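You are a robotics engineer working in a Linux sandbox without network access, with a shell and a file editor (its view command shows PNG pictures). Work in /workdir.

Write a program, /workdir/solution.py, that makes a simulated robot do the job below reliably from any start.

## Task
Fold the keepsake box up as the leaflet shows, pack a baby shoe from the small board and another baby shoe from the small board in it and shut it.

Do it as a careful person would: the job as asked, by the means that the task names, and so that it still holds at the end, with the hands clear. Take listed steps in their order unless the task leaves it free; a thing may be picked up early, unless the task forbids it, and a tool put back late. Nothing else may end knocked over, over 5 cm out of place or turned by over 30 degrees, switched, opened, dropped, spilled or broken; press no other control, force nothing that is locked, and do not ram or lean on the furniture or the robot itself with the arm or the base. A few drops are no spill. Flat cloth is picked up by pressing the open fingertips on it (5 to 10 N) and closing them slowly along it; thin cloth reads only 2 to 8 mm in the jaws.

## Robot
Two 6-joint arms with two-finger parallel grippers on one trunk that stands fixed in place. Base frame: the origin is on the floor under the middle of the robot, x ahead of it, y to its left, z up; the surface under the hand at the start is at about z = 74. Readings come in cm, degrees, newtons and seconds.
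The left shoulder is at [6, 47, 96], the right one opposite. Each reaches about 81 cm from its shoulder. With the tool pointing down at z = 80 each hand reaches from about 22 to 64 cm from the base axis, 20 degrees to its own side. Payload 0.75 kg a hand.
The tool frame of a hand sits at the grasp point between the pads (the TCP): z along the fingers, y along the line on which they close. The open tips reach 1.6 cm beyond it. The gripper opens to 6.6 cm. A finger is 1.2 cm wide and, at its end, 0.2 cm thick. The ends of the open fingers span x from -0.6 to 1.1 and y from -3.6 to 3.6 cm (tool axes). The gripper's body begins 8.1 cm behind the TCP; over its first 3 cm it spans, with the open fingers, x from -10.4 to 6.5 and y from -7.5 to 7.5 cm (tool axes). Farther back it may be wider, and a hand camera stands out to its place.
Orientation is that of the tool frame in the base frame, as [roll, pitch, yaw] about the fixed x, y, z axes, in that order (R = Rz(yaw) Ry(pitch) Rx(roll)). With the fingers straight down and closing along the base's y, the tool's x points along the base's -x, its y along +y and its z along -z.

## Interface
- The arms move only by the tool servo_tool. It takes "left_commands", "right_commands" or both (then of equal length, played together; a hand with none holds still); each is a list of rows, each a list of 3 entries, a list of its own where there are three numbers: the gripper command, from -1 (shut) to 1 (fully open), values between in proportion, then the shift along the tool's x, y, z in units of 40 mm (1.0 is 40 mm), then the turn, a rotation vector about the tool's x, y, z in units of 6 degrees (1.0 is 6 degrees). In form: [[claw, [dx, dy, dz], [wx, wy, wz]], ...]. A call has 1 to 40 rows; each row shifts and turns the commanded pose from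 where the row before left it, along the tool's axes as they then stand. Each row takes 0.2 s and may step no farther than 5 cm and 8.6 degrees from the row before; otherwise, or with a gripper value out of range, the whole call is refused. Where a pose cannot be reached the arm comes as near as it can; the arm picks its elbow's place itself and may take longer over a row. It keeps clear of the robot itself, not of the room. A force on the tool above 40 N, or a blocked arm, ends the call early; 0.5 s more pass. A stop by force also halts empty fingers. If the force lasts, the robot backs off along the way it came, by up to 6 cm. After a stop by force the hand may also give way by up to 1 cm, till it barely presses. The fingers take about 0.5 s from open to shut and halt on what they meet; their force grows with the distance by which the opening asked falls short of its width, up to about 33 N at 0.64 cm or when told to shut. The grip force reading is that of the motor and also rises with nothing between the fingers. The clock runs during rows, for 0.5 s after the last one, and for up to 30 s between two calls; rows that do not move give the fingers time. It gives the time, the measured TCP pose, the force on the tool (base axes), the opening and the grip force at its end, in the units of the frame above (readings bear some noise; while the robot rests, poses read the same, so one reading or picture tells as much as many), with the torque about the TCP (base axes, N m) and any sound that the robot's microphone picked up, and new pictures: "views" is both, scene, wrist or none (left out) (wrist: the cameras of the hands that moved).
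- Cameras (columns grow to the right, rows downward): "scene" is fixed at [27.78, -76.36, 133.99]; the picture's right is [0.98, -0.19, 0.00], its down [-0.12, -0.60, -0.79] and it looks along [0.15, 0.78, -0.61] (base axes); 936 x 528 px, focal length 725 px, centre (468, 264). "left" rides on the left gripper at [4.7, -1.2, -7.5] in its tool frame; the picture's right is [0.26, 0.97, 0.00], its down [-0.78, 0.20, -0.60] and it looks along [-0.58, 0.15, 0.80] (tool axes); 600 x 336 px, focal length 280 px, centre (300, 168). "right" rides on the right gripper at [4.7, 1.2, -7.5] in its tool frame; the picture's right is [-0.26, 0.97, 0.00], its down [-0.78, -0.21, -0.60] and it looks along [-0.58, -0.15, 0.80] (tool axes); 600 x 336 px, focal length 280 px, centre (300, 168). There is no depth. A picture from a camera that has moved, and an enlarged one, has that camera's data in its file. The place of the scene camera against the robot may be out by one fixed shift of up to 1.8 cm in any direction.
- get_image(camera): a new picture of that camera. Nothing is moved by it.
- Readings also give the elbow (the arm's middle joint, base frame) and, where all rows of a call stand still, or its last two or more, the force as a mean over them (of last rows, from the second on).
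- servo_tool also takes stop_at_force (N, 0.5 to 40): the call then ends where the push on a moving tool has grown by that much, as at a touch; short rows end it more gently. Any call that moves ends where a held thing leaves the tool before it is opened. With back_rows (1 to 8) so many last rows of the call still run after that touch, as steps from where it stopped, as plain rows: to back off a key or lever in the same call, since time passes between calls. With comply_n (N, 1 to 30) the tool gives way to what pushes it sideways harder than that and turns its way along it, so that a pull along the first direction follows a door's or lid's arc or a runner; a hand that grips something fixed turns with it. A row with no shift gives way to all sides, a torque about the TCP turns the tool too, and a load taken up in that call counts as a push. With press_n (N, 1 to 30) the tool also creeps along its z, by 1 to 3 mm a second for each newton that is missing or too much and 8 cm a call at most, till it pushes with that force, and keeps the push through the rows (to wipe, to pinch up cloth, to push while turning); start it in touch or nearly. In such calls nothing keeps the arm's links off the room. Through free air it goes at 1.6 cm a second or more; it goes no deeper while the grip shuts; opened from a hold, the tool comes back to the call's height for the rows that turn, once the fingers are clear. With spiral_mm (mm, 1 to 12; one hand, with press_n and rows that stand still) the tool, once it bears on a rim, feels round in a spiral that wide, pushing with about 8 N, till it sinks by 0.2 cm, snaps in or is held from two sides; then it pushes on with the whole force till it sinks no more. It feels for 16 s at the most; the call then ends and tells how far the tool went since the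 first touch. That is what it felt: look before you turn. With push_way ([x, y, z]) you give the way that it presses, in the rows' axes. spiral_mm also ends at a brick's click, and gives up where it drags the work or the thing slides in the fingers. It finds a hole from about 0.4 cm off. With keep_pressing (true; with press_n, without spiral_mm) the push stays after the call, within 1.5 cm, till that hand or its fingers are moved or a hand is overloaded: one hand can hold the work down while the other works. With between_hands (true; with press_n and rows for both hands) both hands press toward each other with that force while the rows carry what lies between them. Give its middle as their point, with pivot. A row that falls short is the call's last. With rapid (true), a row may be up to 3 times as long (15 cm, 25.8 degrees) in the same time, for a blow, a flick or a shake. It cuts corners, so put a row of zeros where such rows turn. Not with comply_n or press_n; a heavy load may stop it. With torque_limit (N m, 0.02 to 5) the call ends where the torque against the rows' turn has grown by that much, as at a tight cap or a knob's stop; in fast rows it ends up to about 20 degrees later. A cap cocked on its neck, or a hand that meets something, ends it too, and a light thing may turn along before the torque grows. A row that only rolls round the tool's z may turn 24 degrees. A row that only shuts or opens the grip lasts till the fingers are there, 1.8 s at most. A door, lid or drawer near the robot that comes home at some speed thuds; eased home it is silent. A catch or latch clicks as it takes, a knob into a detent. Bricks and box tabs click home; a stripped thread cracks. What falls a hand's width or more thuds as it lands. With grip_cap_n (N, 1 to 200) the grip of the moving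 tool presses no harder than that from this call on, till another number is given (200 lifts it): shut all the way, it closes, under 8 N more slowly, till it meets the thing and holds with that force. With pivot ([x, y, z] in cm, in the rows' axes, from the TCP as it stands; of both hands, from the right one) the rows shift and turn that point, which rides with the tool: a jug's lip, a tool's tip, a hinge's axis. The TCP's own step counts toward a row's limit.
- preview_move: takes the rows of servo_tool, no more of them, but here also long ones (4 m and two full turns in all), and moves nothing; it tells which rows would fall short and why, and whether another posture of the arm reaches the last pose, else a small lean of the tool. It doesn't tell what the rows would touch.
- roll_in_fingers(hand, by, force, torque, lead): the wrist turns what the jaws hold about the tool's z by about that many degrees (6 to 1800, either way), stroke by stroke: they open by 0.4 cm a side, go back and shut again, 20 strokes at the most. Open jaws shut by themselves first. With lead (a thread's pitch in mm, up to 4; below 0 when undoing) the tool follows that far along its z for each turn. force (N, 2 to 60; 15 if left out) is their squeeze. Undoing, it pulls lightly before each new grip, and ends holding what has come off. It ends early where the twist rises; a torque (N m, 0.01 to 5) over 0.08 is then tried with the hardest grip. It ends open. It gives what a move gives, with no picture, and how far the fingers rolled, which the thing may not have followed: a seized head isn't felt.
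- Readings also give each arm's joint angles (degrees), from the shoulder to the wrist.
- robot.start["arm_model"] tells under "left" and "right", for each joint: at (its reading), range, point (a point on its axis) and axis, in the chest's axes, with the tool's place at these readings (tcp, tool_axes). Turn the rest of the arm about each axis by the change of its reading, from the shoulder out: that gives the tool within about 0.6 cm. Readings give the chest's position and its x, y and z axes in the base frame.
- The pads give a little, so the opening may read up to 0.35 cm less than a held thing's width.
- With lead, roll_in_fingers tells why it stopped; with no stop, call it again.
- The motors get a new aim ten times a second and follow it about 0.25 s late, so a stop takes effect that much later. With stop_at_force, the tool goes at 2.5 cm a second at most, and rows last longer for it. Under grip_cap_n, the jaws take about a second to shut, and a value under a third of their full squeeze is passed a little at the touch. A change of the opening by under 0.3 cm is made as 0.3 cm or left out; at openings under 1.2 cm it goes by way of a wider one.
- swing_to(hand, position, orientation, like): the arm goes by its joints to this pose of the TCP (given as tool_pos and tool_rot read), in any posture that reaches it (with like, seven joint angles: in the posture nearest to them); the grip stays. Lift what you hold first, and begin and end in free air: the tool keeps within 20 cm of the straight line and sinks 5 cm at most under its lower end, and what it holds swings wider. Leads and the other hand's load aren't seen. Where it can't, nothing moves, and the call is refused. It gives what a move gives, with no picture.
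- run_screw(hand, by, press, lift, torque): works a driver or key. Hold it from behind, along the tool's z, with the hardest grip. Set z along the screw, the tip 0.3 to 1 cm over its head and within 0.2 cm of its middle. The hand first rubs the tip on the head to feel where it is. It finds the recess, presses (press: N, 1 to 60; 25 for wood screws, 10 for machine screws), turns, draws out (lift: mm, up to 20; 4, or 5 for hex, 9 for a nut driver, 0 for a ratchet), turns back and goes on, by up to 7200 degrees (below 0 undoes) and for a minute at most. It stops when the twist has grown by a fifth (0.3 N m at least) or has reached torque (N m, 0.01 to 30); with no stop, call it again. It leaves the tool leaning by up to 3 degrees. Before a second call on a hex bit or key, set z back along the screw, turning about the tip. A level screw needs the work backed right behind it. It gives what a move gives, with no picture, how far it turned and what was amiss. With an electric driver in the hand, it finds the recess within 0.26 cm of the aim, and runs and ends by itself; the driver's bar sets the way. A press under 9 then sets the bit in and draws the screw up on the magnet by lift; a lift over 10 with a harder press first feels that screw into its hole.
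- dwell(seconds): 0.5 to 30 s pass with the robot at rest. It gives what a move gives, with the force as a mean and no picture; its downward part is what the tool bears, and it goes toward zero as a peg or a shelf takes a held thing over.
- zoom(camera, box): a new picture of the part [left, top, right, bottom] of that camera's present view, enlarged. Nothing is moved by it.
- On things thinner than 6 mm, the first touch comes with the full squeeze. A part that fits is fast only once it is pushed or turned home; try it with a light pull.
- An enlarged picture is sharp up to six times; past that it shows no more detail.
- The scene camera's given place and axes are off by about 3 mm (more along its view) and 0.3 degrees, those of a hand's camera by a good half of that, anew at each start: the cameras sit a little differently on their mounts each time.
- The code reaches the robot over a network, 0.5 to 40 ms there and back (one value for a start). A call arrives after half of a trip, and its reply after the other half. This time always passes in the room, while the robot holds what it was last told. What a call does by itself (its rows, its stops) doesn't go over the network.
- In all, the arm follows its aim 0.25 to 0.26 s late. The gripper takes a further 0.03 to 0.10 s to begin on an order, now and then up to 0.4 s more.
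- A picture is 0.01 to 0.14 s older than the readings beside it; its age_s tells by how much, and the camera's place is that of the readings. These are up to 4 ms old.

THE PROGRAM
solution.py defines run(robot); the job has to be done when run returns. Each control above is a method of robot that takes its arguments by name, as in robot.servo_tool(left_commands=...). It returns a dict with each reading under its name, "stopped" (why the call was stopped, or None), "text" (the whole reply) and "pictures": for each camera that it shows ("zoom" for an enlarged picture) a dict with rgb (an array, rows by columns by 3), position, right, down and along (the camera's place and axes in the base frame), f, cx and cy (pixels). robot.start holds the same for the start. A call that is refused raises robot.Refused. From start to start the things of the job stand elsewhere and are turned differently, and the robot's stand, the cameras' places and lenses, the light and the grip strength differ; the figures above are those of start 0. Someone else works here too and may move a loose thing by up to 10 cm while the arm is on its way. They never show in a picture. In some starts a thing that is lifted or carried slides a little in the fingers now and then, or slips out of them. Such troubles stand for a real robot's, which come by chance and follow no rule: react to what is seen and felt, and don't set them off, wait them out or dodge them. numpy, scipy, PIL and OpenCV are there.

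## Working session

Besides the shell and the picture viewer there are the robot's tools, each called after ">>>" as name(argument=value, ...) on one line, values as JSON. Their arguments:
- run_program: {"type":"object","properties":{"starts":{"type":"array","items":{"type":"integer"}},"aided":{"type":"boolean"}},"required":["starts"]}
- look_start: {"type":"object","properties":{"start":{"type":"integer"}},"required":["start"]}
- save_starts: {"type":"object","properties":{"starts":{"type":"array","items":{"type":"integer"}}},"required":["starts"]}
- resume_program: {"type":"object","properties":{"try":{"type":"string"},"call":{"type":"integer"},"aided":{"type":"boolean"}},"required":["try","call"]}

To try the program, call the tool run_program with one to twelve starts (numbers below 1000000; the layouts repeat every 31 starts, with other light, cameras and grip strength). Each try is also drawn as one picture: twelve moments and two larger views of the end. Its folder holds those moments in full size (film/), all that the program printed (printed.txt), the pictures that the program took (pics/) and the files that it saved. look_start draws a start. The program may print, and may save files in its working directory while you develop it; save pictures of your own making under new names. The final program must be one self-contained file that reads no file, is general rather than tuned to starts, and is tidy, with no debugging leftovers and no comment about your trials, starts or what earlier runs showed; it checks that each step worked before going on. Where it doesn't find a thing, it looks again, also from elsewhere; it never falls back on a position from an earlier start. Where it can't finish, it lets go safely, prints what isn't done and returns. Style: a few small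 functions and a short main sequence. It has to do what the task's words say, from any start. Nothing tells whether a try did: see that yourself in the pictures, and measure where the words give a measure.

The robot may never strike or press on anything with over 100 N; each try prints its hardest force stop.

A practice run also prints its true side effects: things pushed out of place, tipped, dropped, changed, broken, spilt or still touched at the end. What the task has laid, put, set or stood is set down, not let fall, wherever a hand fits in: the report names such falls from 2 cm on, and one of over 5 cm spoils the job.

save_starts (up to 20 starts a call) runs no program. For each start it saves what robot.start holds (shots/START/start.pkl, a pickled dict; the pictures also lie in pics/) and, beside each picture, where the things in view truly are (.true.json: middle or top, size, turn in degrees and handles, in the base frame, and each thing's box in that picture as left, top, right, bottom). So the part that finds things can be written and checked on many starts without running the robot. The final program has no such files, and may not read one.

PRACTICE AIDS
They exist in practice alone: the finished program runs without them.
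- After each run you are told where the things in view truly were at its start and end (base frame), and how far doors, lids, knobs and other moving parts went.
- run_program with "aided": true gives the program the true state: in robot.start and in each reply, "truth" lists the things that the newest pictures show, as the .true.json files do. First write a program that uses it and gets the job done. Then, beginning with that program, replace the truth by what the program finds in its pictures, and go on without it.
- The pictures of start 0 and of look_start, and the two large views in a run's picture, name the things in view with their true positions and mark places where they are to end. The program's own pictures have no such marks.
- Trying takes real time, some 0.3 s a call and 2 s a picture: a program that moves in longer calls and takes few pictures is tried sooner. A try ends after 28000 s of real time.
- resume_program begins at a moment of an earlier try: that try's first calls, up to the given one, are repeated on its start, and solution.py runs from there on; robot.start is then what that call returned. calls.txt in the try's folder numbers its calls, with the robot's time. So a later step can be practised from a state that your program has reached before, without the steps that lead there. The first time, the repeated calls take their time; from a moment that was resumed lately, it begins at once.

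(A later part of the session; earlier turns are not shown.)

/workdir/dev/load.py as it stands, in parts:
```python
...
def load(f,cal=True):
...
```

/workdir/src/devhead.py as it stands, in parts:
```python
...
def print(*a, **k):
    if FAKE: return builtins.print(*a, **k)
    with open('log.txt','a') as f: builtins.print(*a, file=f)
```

```bash
cd /workdir; for s in 1 2 3 22 30; do echo == $s; sed -n '/STAGE ears/,/STAGE front/p' runs/068_start$s/log.txt | grep -E 'peak|front:|roll|pinch|open|SOUND|light|down' | grep -v 'down .* 17' | sed -E 's/ moved \[[^]]*\]//; s/look stand_back \[[^]]*\] \[[^]]*\]//; s/ (nw|ffe)=[0-9]+//g; s/roll\[[^]]*\]/r/; s/ \[[0-9. ,-]*\]$//' | cut -c1-150 | awk 'NR<3 || NR%2==1 || /pinch|SOUND|front:/'; done; grep -h 'front:' runs/05[6-9]*/log.txt | sed -E 's/.*err//' | cut -c1-120
```

```text
== 1
#347 peak178 lead-0.31 miss0.15 [-3.5  1.8  6.9] F[ 1.1 -2.5  4.2] w4.03 inner=14 top=80 front=84
#353  err [ 0.6 -0.3 -0.1] front:46>48(50) top:44>42(39)
#362 r lead[0.2 0.  0. ] [-4.3 12.   7.6] F[-1.5  3.8  1.2] w6.58 inner=1 top=42 fw=87 nfe=88 front=69
#364 r lead[0.6 0.2 0.1] [-4.3  8.1  6.4] F[-2.1  3.4  1.4] w6.59 top=53 inner=3 nfe=90 front=89 fw=87
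#366 r lead[0.9 0.3 0.3] [-4.1  6.7  5. ] F[-2.7  4.2  2.8] w6.07 top=73 nfe=90 inner=7 front=90 fw=88
#368 r lead[0.9 0.1 0.5] [-4.   6.3  4.6] F[-2.   5.4  2.7] w5.48 inner=10 top=83 nfe=90 front=90 fw=89
#370 r lead[ 0.8 -0.4  0.6] [-3.9  6.2  4. ] F[-5.7 13.1  9.8] w5.36 nfe=90 inner=13 top=92 front=90 fw=90
#372 r lead[0. 0. 0.] [-3.4  6.6  2.4] F[-1.1  1.3  4.5] w4.15 nfe=90 inner=35 top=98 front=90 fw=90
#374 r lead[0. 0. 0.] [-4.1  6.8  1. ] F[-0.4 -1.4  1.5] w3.36 nfe=90 inner=54 front=90 top=98 fw=90
#376 pinch [-3.3  8.6  1. ] F[ 2.5 -3.9 -1. ] w0.86 nfe=90 front=90 inner=109 top=71 fw=90
#378 down [-3.9  8.   0.9] F[ 1.6 -0.8  8.6] w0.85 nfe=90 front=90 inner=108 top=72 fw=90
#380 down [-3.9  8.1  0.8] F[ 0.8  0.  14.9] w0.85 nfe=90 front=90 inner=106 top=74 fw=90
#382 open [-4.   7.9  1. ] F[ 0.6  0.1 -2.1] w3.96 nfe=90 inner=100 front=90 top=80 fw=90
#388  err [ 0.6 -0.2  0.6] front:60>89(90) top:70>49(80) inner:30>61(100) !far back ear:92(78)
== 2
#373 peak178 lead-0.45 miss0.19 [-3.5  1.9  7.1] F[ 1.7 -1.8  4.1] w4.12 inner=12 top=81 front=85
#379  err [-0.  -0.7 -0.9] front:46>47(50) top:44>45(39)
#383 look approach [146, 23] [35.3 -9.8 -0. ] err [ 0.1 -1.3 -1. ] !front:44(50) !top:47(39)
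#389 r lead[ 0.1 -0.1  0.3] [-4.1  9.3  6.9] F[-1.9  3.8  2. ] w6.6 top=48 inner=2 nfe=89 front=85 fw=87
#391 r lead[0.2 0.1 0.3] [-4.1  7.1  5.6] F[-1.9  4.5  1.5] w6.6 top=67 nfe=90 inner=6 front=90 fw=88
#393 r lead[0.3 0.  0.5] [-4.   6.6  4.8] F[-1.7  3.9  3. ] w5.48 nfe=90 top=82 inner=8 front=90 fw=89
#395 r lead[ 0.3 -0.5  0.8] [-4.   6.3  4.3] F[-3.8 10.3  5.4] w5.38 nfe=90 inner=11 top=91 front=90 fw=89
#397 r lead[-0.  -1.   0.7] [-3.6  6.4  3.2] F[-6.4 14.9 11.1] w4.98 nfe=90 inner=23 top=97 front=90 fw=90
#399 r lead[-0.4 -0.2 -0.1] [-3.4  6.8  2.1] F[ 3.7 -2.6  3.7] w3.93 nfe=90 inner=42 front=90 top=98 fw=90
#401 r lead[-0.1 -0.5  0.5] [-4.2  7.1  0.8] F[-2.1  5.3  4.8] w2.94 nfe=90 inner=60 front=90 top=98 fw=90
#402 pinch [-3.6  8.4  1. ] F[ 2.3 -6.  -1.7] w0.82 nfe=90 front=90 inner=110 top=70 fw=90
#403 light [-3.8  8.   1. ] F[-1.5  4.5  1.2] w0.82 nfe=90 front=90 inner=110 top=71 fw=90
#405 down [-3.9  7.9  1. ] F[ 0.1  0.4 13.7] w0.82 nfe=90 front=90 inner=109 top=71 fw=90
#407 down [-3.9  7.9  1. ] F[ 2.2 -2.8 19.2] w0.82 nfe=90 front=90 inner=107 top=73 fw=90
#414  err [-0.2 -0.6 -0.5] front:60>88(90) top:70>61(77) inner:30>51(102) !far back ear:92(79)
== 3
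#325 peak178 lead-0.38 miss0.13 [-3.6  1.9  7. ] F[ 2.2 -0.6  4.3] w4.09 inner=12 top=78 front=87
#331  err [ 0.6 -0.4  0.1] front:46>49(50) top:44>39(37) !far back ear:94(85)
#340 r lead[ 0.  -0.1  0.1] [-4.1 11.9  7.7] F[-0.8  3.2  0.5] w6.58 inner=1 top=41 fw=87 front=66
#342 r lead[0.2 0.1 0.1] [-4.1  8.   6.4] F[-1.3  4.   2.5] w6.6 top=58 inner=5 front=83 fw=87
#344 r lead[0.3 0.2 0.1] [-4.1  6.8  5. ] F[-1.8  2.2  4.2] w6.03 top=74 inner=8 front=86 fw=87
#346 r lead[0.4 0.2 0.3] [-4.1  6.3  4.7] F[-2.2  3.   3.4] w5.45 top=83 inner=10 front=90 fw=88
#348 r lead[0.5 0.2 0.4] [-4.   5.9  3.9] F[-1.   3.9  3.4] w5.13 inner=12 top=95 front=90 fw=90
#350 r lead[0. 0. 0.] [-3.9  6.3  2.4] F[-0.9 -0.3  1.3] w4.39 inner=34 top=98 front=90 fw=90
#352 r lead[ 0.2 -0.2  0.5] [-4.2  6.9  1.1] F[-0.4  1.1  2.7] w3.52 inner=56 front=90 top=97 fw=90
#354 pinch [-3.3  8.5  1.2] F[ 1.7 -5.1  0.2] w0.85 front=90 inner=110 top=70 fw=90
SOUND 356 heard: click, click
#357 open [-4.   7.8  1. ] F[ 0.  -0.5 -1.2] w4.0 inner=98 front=90 top=81 fw=90
#363  err [ 0.5 -0.5 -0.4] front:90>90(90) top:81>80(81) inner:99>98(98) !far back ear:94(78)
== 22
#371 peak178 lead-0.56 miss-0.02 [-3.6  1.9  7.1] F[ 0.8 -0.5  4.4] w3.96 inner=13 top=76 front=88
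#377  err [-0.1  0.  -0.1] front:46>48(51) top:44>44(40)
#386 r lead[-0.  -0.   0.1] [-3.9 12.   7.6] F[-0.9  3.1  0. ] w6.6 inner=2 top=45 fw=88 nfe=90 front=66
#388 r lead[-0.1 -0.   0.1] [-4.   8.1  6.4] F[-0.7  3.1  2. ] w6.6 top=57 inner=3 nfe=90 front=86 fw=88
#390 r lead[-0.1  0.   0.2] [-4.   6.8  5. ] F[-0.9  3.4  2. ] w6.0 nfe=90 top=74 inner=7 front=90 fw=88
#392 r lead[ 0.  -0.   0.4] [-4.1  6.1  4.7] F[-0.9  3.9  3.1] w5.4 nfe=90 top=86 inner=8 front=90 fw=89
#394 r lead[ 0.2 -0.2  0.6] [-4.1  6.   3.9] F[-2.8  8.4  5.4] w5.2 nfe=90 inner=14 top=96 front=90 fw=90
#396 r lead[-0.1 -0.4  0.5] [-3.7  6.5  2.3] F[-1.6  7.5  6.1] w4.28 nfe=90 inner=36 front=90 top=98 fw=90
#398 r lead[-0.1 -0.1  0.4] [-3.9  6.9  1. ] F[ 0.7 -0.8  3.5] w3.4 nfe=90 inner=54 front=90 top=98 fw=90
#400 pinch [-3.3  8.6  0.9] F[ 1.2 -4.1 -1. ] w0.86 nfe=90 front=90 inner=109 top=71 fw=90
#402 down [-3.7  8.1  0.8] F[ 1.6 -0.4  9.7] w0.86 nfe=90 front=90 inner=105 top=75 fw=90
SOUND 404 heard: click, click
#405 open [-3.9  7.8  1.1] F[ 1.  -1.4 -1.5] w4.02 nfe=90 front=90 inner=98 top=81 fw=90
#411  err [-0.1  0.2 -0.2] front:90>89(90) top:81>80(81) inner:99>98(98) !far back ear:92(82)
== 30
#341 peak178 lead-0.61 miss0.23 [-3.5  1.9  7. ] F[ 0.8 -1.8  3.7] w3.94 inner=12 top=79 front=86
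#347  err [-0.3 -0.4 -0.6] front:46>49(50) top:44>42(39)
#356 r lead[-0.1 -0.   0.1] [-3.9 11.8  7.5] F[-1.9  2.3  1.4] w6.6 inner=2 top=45 fw=87 nfe=89 front=66
#358 r lead[-0.1 -0.   0.1] [-4.   8.1  6.4] F[-1.4  2.7  1.5] w6.6 top=57 inner=4 nfe=89 front=85 fw=87
#360 r lead[-0.2  0.   0.1] [-4.   6.8  5.1] F[-0.6  1.9  2.8] w6.02 nfe=90 top=72 inner=7 front=90 fw=88
#362 r lead[-0.1 -0.1  0.4] [-4.2  6.2  4.7] F[0.  3.8 2.9] w5.32 nfe=90 top=87 inner=8 front=90 fw=89
#364 r lead[ 0.2 -0.1  0.6] [-4.2  5.9  4. ] F[-2.5  5.4  4.7] w5.08 nfe=90 inner=12 top=97 front=90 fw=90
#366 r lead[0. 0. 0.] [-3.9  6.3  2.3] F[-0.7  0.6  0.4] w4.18 nfe=90 inner=37 front=90 top=98 fw=90
#368 r lead[ 0.3 -0.1  0.6] [-4.2  6.8  1.1] F[-2.1  2.6  2.9] w3.52 nfe=90 inner=55 front=90 top=98 fw=90
#370 pinch [-3.4  8.3  1.2] F[ 2.1 -6.1 -0.3] w0.82 nfe=90 front=90 inner=110 top=70 fw=90
#372 down [-3.9  7.7  1.1] F[ 3.1 -2.5  8.3] w0.88 nfe=90 front=90 inner=101 top=80 fw=90
SOUND 373 heard: click, click
#373 down [-3.9  7.7  1. ] F[ 1.9 -4.1 12. ] w0.88 nfe=90 front=90 inner=100 top=80 fw=90
#380  err [-0.5 -0.4 -0.2] front:90>88(90) top:81>62(80) inner:99>43(99)
 [ 0.2 -0.1 -0.1] front:0>-1(0) top:0>2(-0) !far front ear:92(81) !near back ear:0(-24)
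 [ 0.2 -0.1 -0.2] front:46>50(50) top:44>35(33) !far wall:71(86) !far front ear:92(84) !near back ear:0(-24)
 [ 0.1  0.3 -0.2] !front:90(52) !top:95(54) !inner:40(15) !far wall:71(90) !far front ear:92(85) !near back ear:0(-24)
 [0.1 0.5 0. ] !front:90(52) !top:95(54) !inner:40(15) !far wall:71(87) !far front ear:92(85) !near back ear:0(-24)
 [ 0.3  0.4 -0.3] !front:90(51) !top:95(54) !inner:40(15) !far wall:71(87) !far front ear:92(85) !near back ear:0(-24)
 [ 0.3 -0.  -0.5] !front:90(51) !top:95(54) !inner:40(15) !far wall:71(87) !far front ear:92(85) !near back ear:0(-24)
 [ 0.4  0.2 -0.6] !front:90(51) !top:95(54) !inner:40(15) !far wall:71(87) !far front ear:92(85) !near back ear:0(-24)
 [ 0.3  0.4 -0.7] far wing:96>98(98) !front:90(51) !top:95(54) !inner:40(15) !far wall:71(87) !far front ear:92(85) !nea
 [ 0.3  0.5 -0.5] !front:90(51) !top:95(54) !inner:40(15) !far wall:71(87) !far front ear:92(85) !near back ear:0(-24)
 [-0.2  0.4  0.2] !front:90(51) !top:95(54) !inner:40(15) !far wall:71(87) !far front ear:92(85) !near back ear:0(-24)
 [ 0.3 -0.  -0.1] !front:90(51) !top:95(54) !inner:40(15) !far wall:71(87) !far front ear:92(85) !near back ear:0(-24)
 [ 0.3  0.1 -0. ] !front:90(51) !top:95(54) !inner:40(15) !far wall:71(87) !far front ear:92(85) !near back ear:0(-24)
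 [0.1 0.4 0.2] near wing:96>100(92) !front:90(51) !top:95(54) !inner:40(15) !far wall:71(87) !far front ear:92(85) !near
 [-0.2  1.1  0.2] !front:90(51) !top:95(54) !inner:40(15) !far wall:71(87) !far front ear:92(85) !near wing:100(92) !nea
 [ 0.2  0.4 -0.1] !front:90(50) !top:95(54) !inner:40(15) !far wall:71(87) !far front ear:92(85) !near wing:100(92) !nea
 [ 0.3  0.1 -0.5] !front:90(50) !top:95(54) !inner:40(15) !far wall:71(87) !far front ear:92(85) !near wing:100(92) !nea
 [ 0.5  0.1 -0.5] !front:90(50) !top:95(54) !inner:40(15) !far wall:71(87) !far front ear:92(85) !near wing:100(92) !nea
 [0.5 0.6 0. ] flap:53>50(52) !front:90(50) !top:95(54) !inner:40(15) !far wall:71(87) !far front ear:92(85) !near wing:
 [0.1 0.  0.1] front:46>50(50) top:44>40(39)
 [0.2 0.1 0.5] front:90>89(90) top:81>81(81) inner:99>99(98) !far front ear:83(90) !far back ear:92(85)
 [0.2 0.2 0.3] !front:83(90) !far front ear:83(90) !far back ear:92(85) !near wall:96(90)
 [-0.   0.1 -0. ] front:46>48(50) top:44>43(41)
 [-0.1  0.1 -0. ] front:90>84(90) top:81>62(81) inner:99>102(98)
 [-0.4  0.2  0.6] !front:83(90) !top:62(81)
 [-0.1  0.2  0.2] front:60>86(90) top:70>66(83) inner:30>22(96)
 [-0.1  0.1  0.2] front:60>87(90) top:70>64(85) inner:30>37(94)
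 [-0.1  0.2  0.3] front:60>85(90) top:70>93(85) inner:30>60(94)
 [-0.1  0.3  0. ] !front:83(90) !top:102(85) !inner:60(94) !near wall:96(90)
 [0.1 0.3 0.1] !front:83(90) !top:103(85) !inner:60(94) !near wall:96(90)
```

```bash
cd /workdir; for s in 1 2 3 9 22 30; do echo == $s; sed -n '1,/STAGE ears/p' runs/068_start$s/log.txt | grep -E 'peak15[0-9] lead|wall:|around|clamp' | grep -vE 'look (approach|action)' | sed -E 's/ moved \[[^]]*\]//; s/look stand_back \[[^]]*\] \[[^]]*\]//; s/ \[[0-9. ,-]*\]$//' | cut -c1-150; done
```

```text
== 1
#106 peak153 lead-1.20 miss0.29 [ 0.6 -3.9  2.8] F[2.8 2.1 3.3] w6.6 fw=153
#112  err [ 0.6 -0.3  0.1] far wall:91>90(90)
#174 peak153 lead-0.34 miss0.04 [-0.9  4.1  2.9] F[ 0.1 -5.1  6.4] w6.59 nw=150
#180  err [ 0.5 -0.2 -0.2] near wall:91>90(89)
#199 around [ -8.  -11.7   3. ] F[0.  0.1 0.5] w6.6 nbe=-23 nw=89
#200 clamp [ -8.2 -11.6   3. ] F[3.1 2.8 0.3] w0.2 nw=90
#217 around [-8.1 11.5  3.2] F[0.4 0.2 0.7] w6.58 nfe=-23 nw=89
#218 clamp [-8.3 11.5  2.9] F[ 0.5 -0.7  6.5] w0.2 nw=89
#246 around [ 8.1 11.1  2.1] F[-0.2  1.   0.6] w6.6 ffe=-31 fw=90
#247 clamp [ 8.2 11.4  3.1] F[ 3.3  4.1 -0.6] w0.2 fw=88
#275 around [  8.6 -11.6   2.7] F[0.  0.1 1.3] w6.6 fbe=-30 fw=83
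#276 clamp [  8.7 -11.5   3.1] F[4.4 1.4 0.1] w0.2 fw=83
== 2
#133 peak153 lead-0.82 miss0.28 [ 0.6 -4.1  3. ] F[1.2 2.2 0.9] w6.6 fw=153
#139  err [-0.  -0.5 -0.6] far wall:91>90(90)
#201 peak153 lead-0.34 miss0.03 [-0.9  4.   3. ] F[-5.8  0.8  2.8] w6.6 nw=151
#207  err [-0.1 -0.6 -0.8] near wall:91>89(89)
#226 around [ -8.  -11.7   2.9] F[0.1 0.8 1.6] w6.57 nbe=-28 nw=89
#227 clamp [ -8.2 -11.6   3.1] F[ 1.3 -0.8  0.4] w0.2 nw=89
#243 around [-8.  11.6  3.1] F[-0.2 -0.3  0.4] w6.57 nfe=-28 nw=89
#244 clamp [-8.3 11.4  3.1] F[ 3.3 -3.1  0.1] w0.17 nw=90
#272 around [ 8.4 11.4  2.5] F[0.5 0.  0.2] w6.57 ffe=-34 fw=89
#273 clamp [ 8.2 11.4  3.1] F[ 3.5  1.8 -0.3] w0.17 tilt=1 fw=89
#301 around [  8.5 -11.8   3. ] F[0.5 0.6 1.7] w6.57 fbe=-31 fw=82
#302 clamp [  8.5 -11.7   3. ] F[ 3.3 -0.6 -0.3] w0.17 fw=84
== 3
#96 peak153 lead-0.76 miss0.22 [ 0.7 -4.2  2.9] F[4.4 2.4 2.1] w6.6 fw=151
#102  err [ 0.4 -0.2 -0.3] far wall:91>89(89)
#164 peak153 lead-0.33 miss0.05 [-0.9  3.7  2.9] F[-0.6 -5.6  3.9] w6.6 nw=151
#170  err [ 0.5 -0.2 -0.3] near wall:91>89(88)
#189 around [ -7.9 -11.9   2.9] F[-0.1  0.8  0.6] w6.6 nbe=-24 nw=88
#190 clamp [ -8.2 -11.7   3. ] F[0.9 0.9 0.3] w0.21 nw=89
#207 around [-7.9 11.4  3.1] F[ 0.9 -1.6  0.8] w6.6 nfe=-24 nw=88
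#208 clamp [-8.2 11.5  3. ] F[ 2.  -3.   0.6] w0.21 nw=90
#236 around [ 8.4 11.   2.2] F[ 0.7 -0.4  0.9] w6.6 ffe=-25 fw=89
#237 clamp [ 8.4 11.4  3. ] F[ 3.7  3.3 -0.2] w0.21 fw=88
#254 around [  8.6 -11.6   3.1] F[0.  0.8 0.5] w6.6 fbe=-25 fw=84
#255 clamp [  8.5 -11.5   3.2] F[3.3 1.3 0. ] w0.21 fw=84
== 9
#107 peak153 lead-1.20 miss0.31 [ 0.6 -4.1  3.1] F[0.7 0.7 4. ] w6.6 fw=153
#113  err [-0.2 -0.4 -0.4] far wall:91>89(90)
#175 peak153 lead-0.57 miss0.14 [-1.   4.5  2.9] F[ 0.7 -4.7  3.7] w6.6 nw=154
#181  err [-0.2 -0.6 -1. ] near wall:91>92(91) !near back ear:-18(-34)
#200 around [ -8.2 -11.7   3.2] F[0.  0.2 0.3] w6.56 nbe=-29 nw=83
#201 clamp [ -8.1 -11.5   3. ] F[-1.  -1.8  0.7] w0.18 nw=89
#218 around [-8.1 11.8  2.8] F[ 1.3 -0.3  1.2] w6.58 nfe=-28 nw=82
#219 clamp [-8.2 11.6  3.1] F[ 2.6 -2.7 -0.5] w0.18 nw=88
#247 around [ 8.2 11.4  2.4] F[ 0.4 -0.1  1.6] w6.56 ffe=-31 fw=89
#248 clamp [ 8.4 11.3  3.2] F[ 4.2  4.5 -0.4] w0.18 fw=87
#276 around [  8.6 -11.6   3. ] F[0.1 0.3 2.3] w6.56 fbe=-31 fw=82
#277 clamp [  8.7 -11.5   3. ] F[ 3.6  0.6 -0.3] w0.18 fw=82
== 22
#111 peak153 lead-1.20 miss0.35 [ 0.6 -4.2  3.1] F[1.  0.8 2.1] w6.6 fw=153
#117  err [-0.1  0.2  0.6] far wall:91>90(90)
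#148  err [-0.3  0.2  0.2] near wall:0>2(0)
#210 peak153 lead-0.27 miss0.03 [-0.9  4.   3. ] F[-0.5 -4.   5.8] w6.6 nw=150
#216  err [-0.2  0.3 -0.3] near wall:91>89(89)
#235 around [ -8.1 -11.8   2.9] F[-0.5  0.8  0.1] w6.58 nbe=-22 nw=89
#236 clamp [ -8.2 -11.6   3. ] F[ 2.   2.4 -0.9] w0.18 nw=89
#253 around [-7.8 11.5  3. ] F[0.3 0.6 2. ] w6.6 nfe=-22 nw=88
#254 clamp [-8.2 11.5  3.1] F[ 2.6 -3.5 -0.5] w0.18 nw=89
#282 around [ 8.2 11.2  2.7] F[0.  0.6 0.4] w6.56 ffe=-33 fw=90
#283 clamp [ 8.2 11.4  2.9] F[ 2.4  2.3 -0.1] w0.18 fw=89
#300 around [  8.4 -11.7   3. ] F[0.8 0.8 0.9] w6.58 fbe=-29 fw=82
#301 clamp [  8.5 -11.5   3. ] F[ 3.9  1.5 -0.8] w0.18 fw=84
== 30
#111 peak153 lead-1.20 miss0.37 [ 0.6 -4.1  3.1] F[2.3 0.5 4.2] w6.58 fw=153
#117  err [-0.4 -0.3 -1.1] far wall:91>90(90)
#179 peak153 lead-0.29 miss0.04 [-0.9  3.8  3. ] F[-0.6 -5.7  4.1] w6.6 nw=151
#185  err [-0.5 -0.4 -1.3] near wall:91>89(89)
#204 around [ -8.  -12.    2.9] F[0.7 1.  1.2] w6.56 nbe=-26 nw=89
#205 clamp [ -8.2 -11.6   3. ] F[ 1.3 -1.6  0.1] w0.18 nw=89
#222 around [-7.9 11.5  3.1] F[-0.3  0.1  0.4] w6.6 nfe=-26 nw=89
#223 clamp [-8.1 11.5  3.1] F[ 2.8 -5.2  0.7] w0.18 nw=90
#251 around [ 8.1 11.2  2.4] F[-0.8  0.4  1. ] w6.56 ffe=-25 fw=89
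#252 clamp [ 8.3 11.5  3.1] F[2.9 3.8 0.1] w0.18 fw=89
#269 around [  8.5 -11.5   2.9] F[-0.3  0.2  0.4] w6.58 fbe=-31 fw=84
#270 clamp [  8.5 -11.5   3.2] F[ 2.3  1.7 -0.2] w0.18 fw=84
```

```bash
cd /workdir; ls runs/068_start9 runs/068_start9/film; ls runs/068_start9/pics | head; ls tmp | head -80
```

```text
runs/068_start9:
calls.txt
film
film.png
log.txt
look0024.pkl
look0028.pkl
look0041.pkl
look0045.pkl
look0056.pkl
look0060.pkl
look0063.pkl
look0113.pkl
look0117.pkl
look0124.pkl
look0128.pkl
look0131.pkl
look0181.pkl
look0185.pkl
look0192.pkl
look0196.pkl
look0199.pkl
look0210.pkl
look0214.pkl
look0217.pkl
look0228.pkl
look0232.pkl
look0239.pkl
look0243.pkl
look0246.pkl
look0257.pkl
look0261.pkl
look0268.pkl
look0272.pkl
look0275.pkl
look0286.pkl
look0290.pkl
look0297.pkl
look0301.pkl
look0304.pkl
look0354.pkl
look0358.pkl
look0361.pkl
look0389.pkl
look0393.pkl
look0396.pkl
look0411.pkl
look0415.pkl
look0418.pkl
look0450.pkl
look0454.pkl
look0457.pkl
look0486.pkl
look0490.pkl
look0493.pkl
look0525.pkl
pics
printed.txt
solution.py

runs/068_start9/film:
00_0s.png
01_39s.png
02_64s.png
03_106s.png
04_155s.png
05_203s.png
06_287s.png
07_371s.png
08_528s.png
09_725s.png
10_807s.png
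11_926s.png
000_left.json
000_left.png
000_right.json
000_right.png
000_scene.json
000_scene.png
003_left.json
003_left.png
004_right.json
004_right.png
a.png
b.png
c1.py
c2.py
cond.py
f1.py
fr.py
geo.py
k.py
lf.py
m0.png
m1.py
m12.png
m16.png
m4.png
m8.png
ov.py
r1.py
r2.py
rect.py
resume.txt
s1.py
sh.py
slot.py
smoke
tab.py
top.py
v1.py
```

```bash
cd /workdir; for s in 068_start1 068_start2 068_start3 068_start22 068_start30 059_start13 059_start4; do echo == $s; grep -E ' (down|push|walked g[0-9.-]*|LOST.*) \[' runs/$s/log.txt | grep -vE 'inner=[0-9]{2,3}' | sed -E 's/ \[[0-9. ,-]*\]$//; s/ w6[.0-9]*//' | cut -c1-100 | awk '/down/{printf "\n"} {printf "%s | ", $0}' | head -9; echo; done
```

```text
== 068_start1

#63 down [11.4 -2.8  0.2] F[-3.  -2.6 14.2]  | #64 push [11.  -2.9  0.2] F[ 7.  -2.7  9.9]  | #84 walked g0.96 [ 9.5 -2.1  1. ] F[10.2  2.5 -1. ] fw=8 | 
#131 down [-11.5   2.9   0.2] F[-1.2  3.9 11.2]  | #132 push [-10.5   2.7   0.2] F[-8.6  3.1 -0.5]  | #152 walked g0.78 [-9.6  2.2  1.2] F[-8.3  3.9 -1.3] nw=11 | 
#304 down [ 1.2 17.6  0.1] F[-0.3  0.2  5.3]  | #305 push [ 1.4 16.6  0.3] F[-2.  11.1 -1. ]  | 
#407 down [ 10.1 -22.9   0.2] F[-0.9  1.6  4.9]  | #408 push [  9.3 -23.1   0.2] F[ 6.4 -0.8  8.5]  | #428 walked g0.93 [  8.2 -22.6   1.2] F[10.2  1.6 -3.9] fwg=13 | 
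#475 down [-10.3 -23.    0.2] F[0.5 0.7 1.9]  | #476 push [ -9.2 -22.8   0.3] F[-7.5 -2.5 -2.3]  | #496 walked g0.91 [ -8.3 -22.2   1.2] F[-8.3 -4.  -1.1] nwg=12 | 
#543 down [ -0.2 -31.3   0.2] F[-0.7 -0.9 10.7]  | #544 push [ -0.1 -30.2   0.3] F[-1.1 -8.  -0.6]  | #564 walked g0.49 [ -0.8 -29.8   1.2] F[-2.2 -9.9  0.3] flap=13 | #709 push [ 0.1 -6.7  8.6] F[ 0.9 -0.1  3.3] lid=123 flap=53 fwg=110 nwg=112 back=14 fbe=157 nbe=156 | 
== 068_start2

#90 down [11.4 -3.3  0.4] F[-7.3 -6.3 12. ]  | #91 push [10.9 -3.2  0.3] F[8.5 0.6 9.9]  | #111 walked g0.51 [ 9.9 -2.3  1.2] F[ 9.7  3.2 -0.9] fw=8 | 
#158 down [-11.6   2.8   0.3] F[-2.8  5.6  8.8]  | #159 push [-10.6   2.6   0.4] F[-7.9  3.1 -1.2]  | #179 walked g0.74 [-9.7  2.1  1.4] F[-8.4  4.6 -0.3] nw=12 | 
#330 down [ 1.6 17.5  0.4] F[-0.4 -0.6 11.4]  | #331 push [ 1.5 16.6  0.4] F[-1.7 10.2 -0.1]  | 
#433 down [ 10.2 -23.    0.4] F[-2.4 -2.2 14.6]  | #434 push [  9.6 -23.    0.3] F[9.3 0.1 9.1]  | #454 walked g0.73 [  8.5 -22.5   1.3] F[10.7  1.8 -3.1] fwg=10 | 
#501 down [-10.4 -23.    0.3] F[0.3 0.8 1.7]  | #502 push [ -9.2 -23.    0.4] F[-8.9 -3.9 -2.1] nwg=1 | #522 walked g0.77 [ -8.5 -22.2   1.3] F[-7.6 -2.5 -1.4] nwg=11 | 
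#569 down [  0.  -31.    0.3] F[ 0.4 -0.8  8.6]  | #570 push [  0.1 -30.4   0.3] F[ -0.8 -11.5  -2. ]  | #590 walked g0.21 [ -0.6 -30.1   1.3] F[-3.3 -7.7 -0.1] flap=14 | #766 push [-0.1 -6.5  8.7] F[0.2 0.  2.6] lid=122 flap=50 fwg=114 nwg=109 back=16 fbe=155 nbe=160 | 
== 068_start3

#53 down [11.4 -3.1  0.3] F[-2.9 -4.4 13.7]  | #54 push [11.1 -3.1  0.2] F[10.4  0.  11.4]  | #74 walked g0.57 [ 9.8 -2.3  1.1] F[10.4  2.4 -0.9] fw=9 | 
#121 down [-11.3   2.6   0.1] F[ 1.4  0.6 10.9]  | #122 push [-10.4   2.4   0.1] F[-8.1  1.2 -1.1]  | #142 walked g0.75 [-9.7  2.   1.2] F[-8.1  3.6 -0.7] nw=12 | 
#282 down [ 1.4 17.5  0.2] F[-0.7  1.   3.1]  | #283 push [ 1.5 16.7  0.2] F[0.1 9.2 0.6]  | 
#382 down [ 10.1 -22.9   0.3] F[-3.  -2.   9.1]  | #383 push [  9.4 -23.    0.3] F[ 8.6 -0.8 10.4]  | #403 walked g0.98 [  8.2 -22.5   1.1] F[10.6  1.5 -2.9] fwg=11 | 
#450 down [-10.2 -23.1   0.3] F[0.3 0.7 5. ]  | #451 push [ -9.3 -22.9   0.2] F[-8.3 -3.5 -1.8]  | #471 walked g0.87 [ -8.3 -22.3   1.3] F[-9.  -4.5 -0.3] nwg=14 | 
#518 down [  0.1 -31.4   0.3] F[ 0.1 -0.5  9. ]  | #519 push [  0.1 -30.2   0.3] F[-0.2 -8.2 -1.6]  | #539 walked g0.43 [ -0.5 -29.9   1.3] F[-1.5 -7.5 -0.7] flap=13 | #679 push [-0.2 -6.7  8.7] F[ 0.7 -0.4  2.9] lid=120 flap=49 nwg=108 fwg=113 back=16 fbe=154 nbe=159 | 
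== 068_start22

#68 down [11.3 -2.9  0.5] F[-3.7 -3.9 14.7]  | #69 push [10.8 -3.   0.5] F[ 9.5 -0.2 10.4]  | #89 walked g0.89 [ 9.5 -2.5  1.4] F[11.4  1.6 -3.3] fw=9 | 
#136 down [-11.7   2.8   0.3] F[-1.7  4.7 11.2]  | #137 push [-10.4   2.7   0.3] F[-5.7  1.2 -1.3]  | #144 LOST 1.1 7 24 1 ahead2.29 g1.49 [-8.   3.4  1.3] F[-2.1  2.6  1. ]  | 
#167 down [-11.5   2.7   0.3] F[-0.6  3.6  9.7]  | #168 push [-10.3   2.6   0.4] F[-7.8  3.5 -1.2] nw=1 | #188 walked g0.99 [-9.4  2.2  1.3] F[-8.2  4.7  0.1] nw=12 | 
#328 down [ 1.4 17.4  0.2] F[-2.4  0.3  7.1]  | #329 push [ 1.6 16.5  0.2] F[-0.5  8.1 -0.6]  | 
#430 down [  9.9 -23.    0.5] F[-3.2 -1.9 12.8]  | #431 push [  9.4 -23.    0.4] F[ 7.3 -0.7  9. ]  | #451 walked g0.80 [  8.4 -22.6   1.4] F[12.1  1.2 -4. ] fwg=12 | 
#498 down [-10.2 -23.1   0.4] F[ 1.1 -0.9 10.3]  | #499 push [ -9.2 -22.9   0.5] F[-8.2 -2.8 -1.7]  | #503 LOST 1.1 4 14 11 ahead1.35 g0.87 [ -7.8 -23.2   1.2] F[ 1.2  1.6 -1.8]  | 
#527 down [-10.3 -23.1   0.3] F[0.9 0.4 6.9]  | #528 push [ -9.2 -22.9   0.4] F[-6.8 -3.9 -0.4]  | #534 LOST 1.4 4 24 11 ahead1.31 g0.83 [ -7.9 -23.3   1.2] F[0.8 0.9 0.9]  | 
#547 down [-10.1 -22.9   0.4] F[ 0.  -0.9  9.1]  | #548 push [ -9.2 -22.7   0.5] F[-8.8 -4.8 -1.4]  | #553 LOST 1.2 4 19 11 ahead1.53 g1.12 [ -7.5 -23.    1.3] F[ 1.3  1.2 -0.3]  | 

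== 068_start30

#68 down [11.3 -2.8  0.5] F[-3.6 -3.9 16.7]  | #69 push [10.9 -2.8  0.5] F[ 9.2  0.3 12.2]  | #89 walked g0.62 [ 9.8 -2.3  1.4] F[12.2  1.7 -2. ] fw=9 | 
#136 down [-11.5   2.7   0.3] F[-2.4  4.8  9.5]  | #137 push [-10.4   2.6   0.4] F[-7.4  2.9 -0.8]  | #157 walked g0.70 [-9.7  2.1  1.3] F[-7.3  1.3 -1. ] nw=11 | 
#298 down [ 1.4 17.4  0.3] F[-1.1 -0.3 12.4]  | #299 push [ 1.5 16.6  0.4] F[-0.1 10.3  0. ]  | 
#399 down [ 10.1 -22.9   0.5] F[-2.2 -0.9 14.5]  | #400 push [  9.5 -22.9   0.5] F[8.6 1.1 9.6]  | #420 walked g0.56 [  8.6 -22.4   1.4] F[10.8  2.3 -3.7] fwg=12 | 
#467 down [-10.2 -23.1   0.4] F[-0.1 -0.8 13.5]  | #468 push [ -9.2 -23.    0.6] F[-8.  -4.6 -1.6]  | #473 LOST 1.2 4 19 11 ahead1.51 g1.02 [ -7.6 -23.2   1.3] F[1.3 0.4 0.9]  | 
#497 down [-10.2 -23.1   0.4] F[ 1.5 -1.6  9.6]  | #498 push [ -9.1 -23.    0.6] F[-7.6 -4.5 -0.3]  | #504 LOST 1.4 4 24 11 ahead1.35 g1.06 [ -7.6 -23.2   1.2] F[0.4 1.3 1.1]  | 
#517 down [-10.2 -22.8   0.4] F[ 0.6 -2.1  8. ]  | #518 push [ -9.2 -22.8   0.5] F[-7.6 -3.2 -1.5]  | #524 LOST 1.4 4 24 11 ahead1.44 g1.10 [ -7.6 -23.    1.2] F[0.  0.9 0.1]  | 
#548 down [-10.2 -23.1   0.4] F[ 1.9 -1.9  8.9]  | #549 push [ -9.2 -23.    0.6] F[-8.3 -2.2 -0.3]  | #555 LOST 1.4 4 24 11 ahead1.33 g1.08 [ -7.6 -23.3   1.2] F[0.4 0.6 0.9]  | 

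== 059_start13

#66 down [11.1 -2.8  0.2] F[-3.6 -2.6 13.1]  | #67 push [10.8 -2.9  0.2] F[10.8  0.7  9.4]  | #87 walked g0.70 [ 9.7 -2.4  1.1] F[11.6  0.7 -1.4] fw=9 | 
#151 down [-11.2   3.    0.4] F[-2.1  5.  13. ]  | #152 push [-10.3   2.8   0.4] F[-8.2  2.8 -0.4]  | #172 walked g1.01 [-9.4  2.2  1.3] F[-8.2  5.3 -0.9] nw=10 | 
#324 down [ 1.5 17.6  0.4] F[-2.   2.   8.7]  | #325 push [ 1.6 16.7  0.5] F[-1.8 10.5 -0.9]  | 
#426 down [ 10.2 -22.9   0.2] F[-1.3 -0.1 10.9]  | #427 push [  9.5 -23.    0.2] F[8.4 0.7 9.1]  | #447 walked g0.62 [  8.6 -22.4   1.1] F[11.3  0.9 -2.9] fwg=10 | 
#494 down [-10.4 -23.    0.2] F[0.7 0.9 4.5]  | #495 push [ -9.1 -23.    0.3] F[-7.4 -3.6 -1.6] nwg=1 | #515 walked g0.67 [ -8.6 -22.3   1.2] F[-8.9 -3.4  1. ] nwg=12 | 
#591 down [ -0.1 -31.1   0.2] F[0.4 0.6 3.9]  | #592 push [ -0.1 -30.3   0.2] F[-0.8 -8.4 -2.4]  | #612 walked g0.53 [ -0.7 -29.7   1.2] F[-2.  -9.5 -0.2] flap=13 | 
== 059_start4

#80 down [11.3 -3.   0.2] F[-5.8 -4.3 12.6]  | #81 push [11.  -2.9  0.1] F[11.2  2.3 11.1]  | #101 walked g1.12 [ 9.3 -2.1  1.1] F[11.   2.7 -0.5] fw=9 | 
#168 down [-11.4   2.8   0.2] F[-1.   3.2 10.3]  | #169 push [-10.4   2.6   0.2] F[-8.4  3.2 -1.5]  | #189 walked g0.76 [-9.7  2.   1. ] F[-8.3  3.2 -0.5] nw=10 | 
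#330 down [ 1.5 17.5  0. ] F[-0.4  0.3  9.5]  | #331 push [ 1.7 16.4  0.1] F[-0.7  8.9 -1.2]  | 
#531 down [ 10.  -22.7   0.2] F[-2.3  0.5  6.4]  | #532 push [  9.4 -22.8   0.2] F[9.6 1.8 9.4]  | #552 walked g0.73 [  8.5 -22.3   1.1] F[ 9.9  0.8 -2.2] fwg=10 | 
#599 down [-10.4 -23.    0.2] F[0.5 0.2 2.7]  | #600 push [ -9.2 -22.9   0.3] F[-8.8 -5.3 -0.8]  | #620 walked g0.87 [ -8.4 -22.3   1.2] F[-8.7 -4.6  0.4] nwg=11 | 
#667 down [  0.  -31.2   0.3] F[0.7 0.2 3.4]  | #668 push [ -0.  -30.5   0.3] F[-0.9 -8.2 -0.6]  | #688 walked g0.27 [ -0.7 -30.    1.2] F[-3.  -8.5 -0.4] flap=14 | 
```

```bash
cd /workdir; cat dev/res.sh; cat tmp/geo.py | head -40; grep -n 'look' runs/068_start30/log.txt | sed -n '50,62p' | cut -c1-120; python3 - <<'E'
import cv2,numpy as np
ims=[cv2.imread(f'runs/068_start9/film/{n}') for n in ('09_725s.png','10_807s.png')]
print(ims[0].shape)
cv2.imwrite('tmp/a.png',np.vstack(ims))
E
```

```text
#!/bin/bash
# res.sh rundir looknumber
echo /workdir/runs/$1/look$(printf %04d $2).pkl > /workdir/tmp/resume.txt; ls $(cat /workdir/tmp/resume.txt); sed -n "$2p" /workdir/runs/$1/calls.txt | cut -c1-100; wc -l /workdir/runs/$1/calls.txt
import json,pickle,glob
import numpy as np
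from collections import defaultdict
D=defaultdict(list)
for s in range(31):
    th={}
    for c in ['scene','left','right']:
        T=json.load(open(f'shots/{s}/pics/000_{c}.true.json'))['things']
        for t in T: th[t['name']]=t
    b=th['keepsake box']; a=np.radians(b['yaw']+180); c=np.array(b['centre'])
    R=np.array([[np.cos(a),-np.sin(a),0],[np.sin(a),np.cos(a),0],[0,0,1]])
    for n,t in th.items():
        if n.startswith('keepsake box '):
            for k in ('centre','pivot','top'):
                if k in t: D[n,k].append(R.T@(np.array(t[k])-c))
            if 'axis' in t: D[n,'axis'].append(R.T@np.array(t['axis'])); D[n,'so'].append(t['shut_open'])
            if 'handles' in t: D[n,'h'].append(R.T@(np.array(t['handles'][0])-c))
for k in sorted(D): print(k,len(D[k]),np.round(np.mean(D[k],0),2),np.round(np.std(D[k],0),2))
125:#493 look approach [34, 194] [32.2  5.3 21.7] moved [-0.1 -0.1  0.2] err [-0.1 -0.4 -0.3]
126:#496 look action [205] [32.5  5.3 21.7] moved [ 0.3  0.  -0. ] err [ 0.1 -0.3 -0.3]
131:#509 look stand_back [166, 220] [31.8  6.5 21.8] moved [-0.7  1.1  0.1] err [ 0.2 -0.4 -0.2] near wing:-2>0(0)
132:#513 look approach [34, 186] [31.6  6.5 21.9] moved [-0.2  0.1  0.1] err [-0.  -0.4 -0.1]
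133:#516 look action [185] [31.7  6.5 21.9] moved [0.2 0.  0. ] err [ 0.1 -0.3 -0.1]
138:#529 look stand_back [191, 210] [31.1  7.7 21.8] moved [-0.6  1.2 -0.1] err [ 0.1 -0.4 -0.2] near wing:0>0(0)
139:#533 look approach [162, 36] [30.9  7.7 21.4] moved [-0.2 -0.  -0.4] err [-0.1 -0.4 -0.6]
140:#540 look stand_back [238, 231] [32.3  5.4 21.6] moved [-0.2  0.   0.6] err [-0.1 -0.4 -0.4]
141:#544 look approach [35, 185] [32.3  5.4 21.5] moved [ 0.  -0.  -0.1] err [-0.1 -0.4 -0.5]
142:#547 look action [197] [32.5  5.4 21.5] moved [ 0.2  0.  -0. ] err [ 0.1 -0.3 -0.5]
147:#560 look stand_back [202, 221] [31.9  6.6 21.5] moved [-0.6  1.2  0.1] err [ 0.2 -0.4 -0.5] near wing:0>2(0)
148:#564 look approach [36, 178] [31.7  6.7 21.7] moved [-0.2  0.1  0.2] err [-0.  -0.3 -0.3]
149:#567 look action [182] [31.8  6.6 21.8] moved [ 0.1 -0.   0. ] err [ 0.1 -0.3 -0.2]
(400, 640, 3)
```

View /workdir/tmp/a.png

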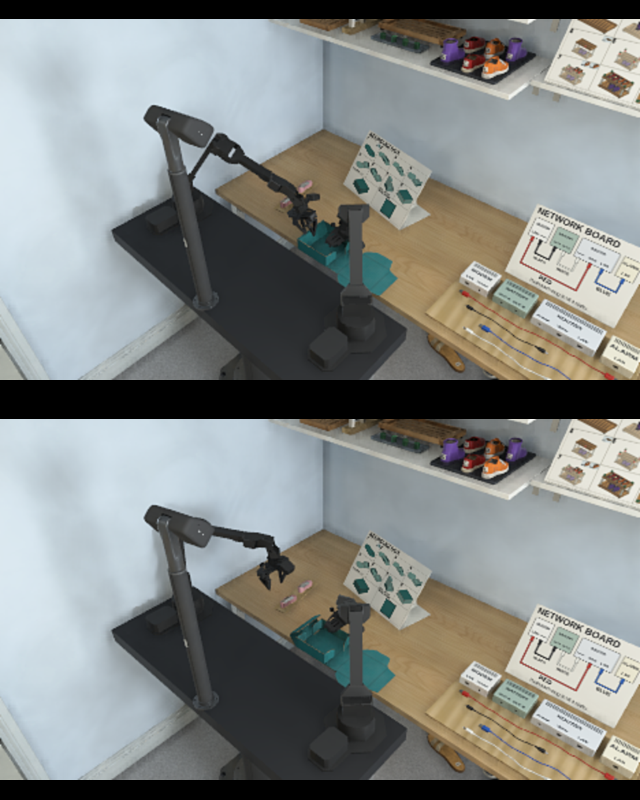

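```bash
cd /workdir; python3 - <<'E'
import cv2,numpy as np,pickle
ims=[]
for f in ('068_start9/look0361','068_start9/look0396'):
    D=pickle.load(open(f'runs/{f}.pkl','rb'))
    im=cv2.imdecode(D['views'][0][0]['rgb'],1)[...,::-1]
    ims.append(cv2.resize(im[0:336,100:500],None,fx=2,fy=2,interpolation=cv2.INTER_CUBIC))
cv2.imwrite('tmp/a.png',np.hstack(ims))
E
grep -n '#4[456][0-9] look' runs/068_start30/log.txt | cut -c1-100
```

```text
113:#448 look stand_back [194, 232] [33.6  6.6 -1.6] moved [ 0.3 -0.2 -1.1] err [-0.2 -0.5 -0.6] far
114:#452 look approach [207, 41] [33.6  6.6 -1.5] moved [-0.  0.  0.] err [-0.2 -0.5 -0.5]
115:#459 look stand_back [224, 217] [32.3  5.6 21. ] moved [-0.2  0.2 -0. ] err [ 0.1 -0.3 -1. ]
116:#463 look approach [35, 177] [32.2  5.5 21.1] moved [-0.1 -0.   0.1] err [-0.  -0.4 -0.9]
117:#466 look action [201] [32.4  5.6 21.1] moved [0.2 0.  0. ] err [ 0.1 -0.2 -0.9]
```

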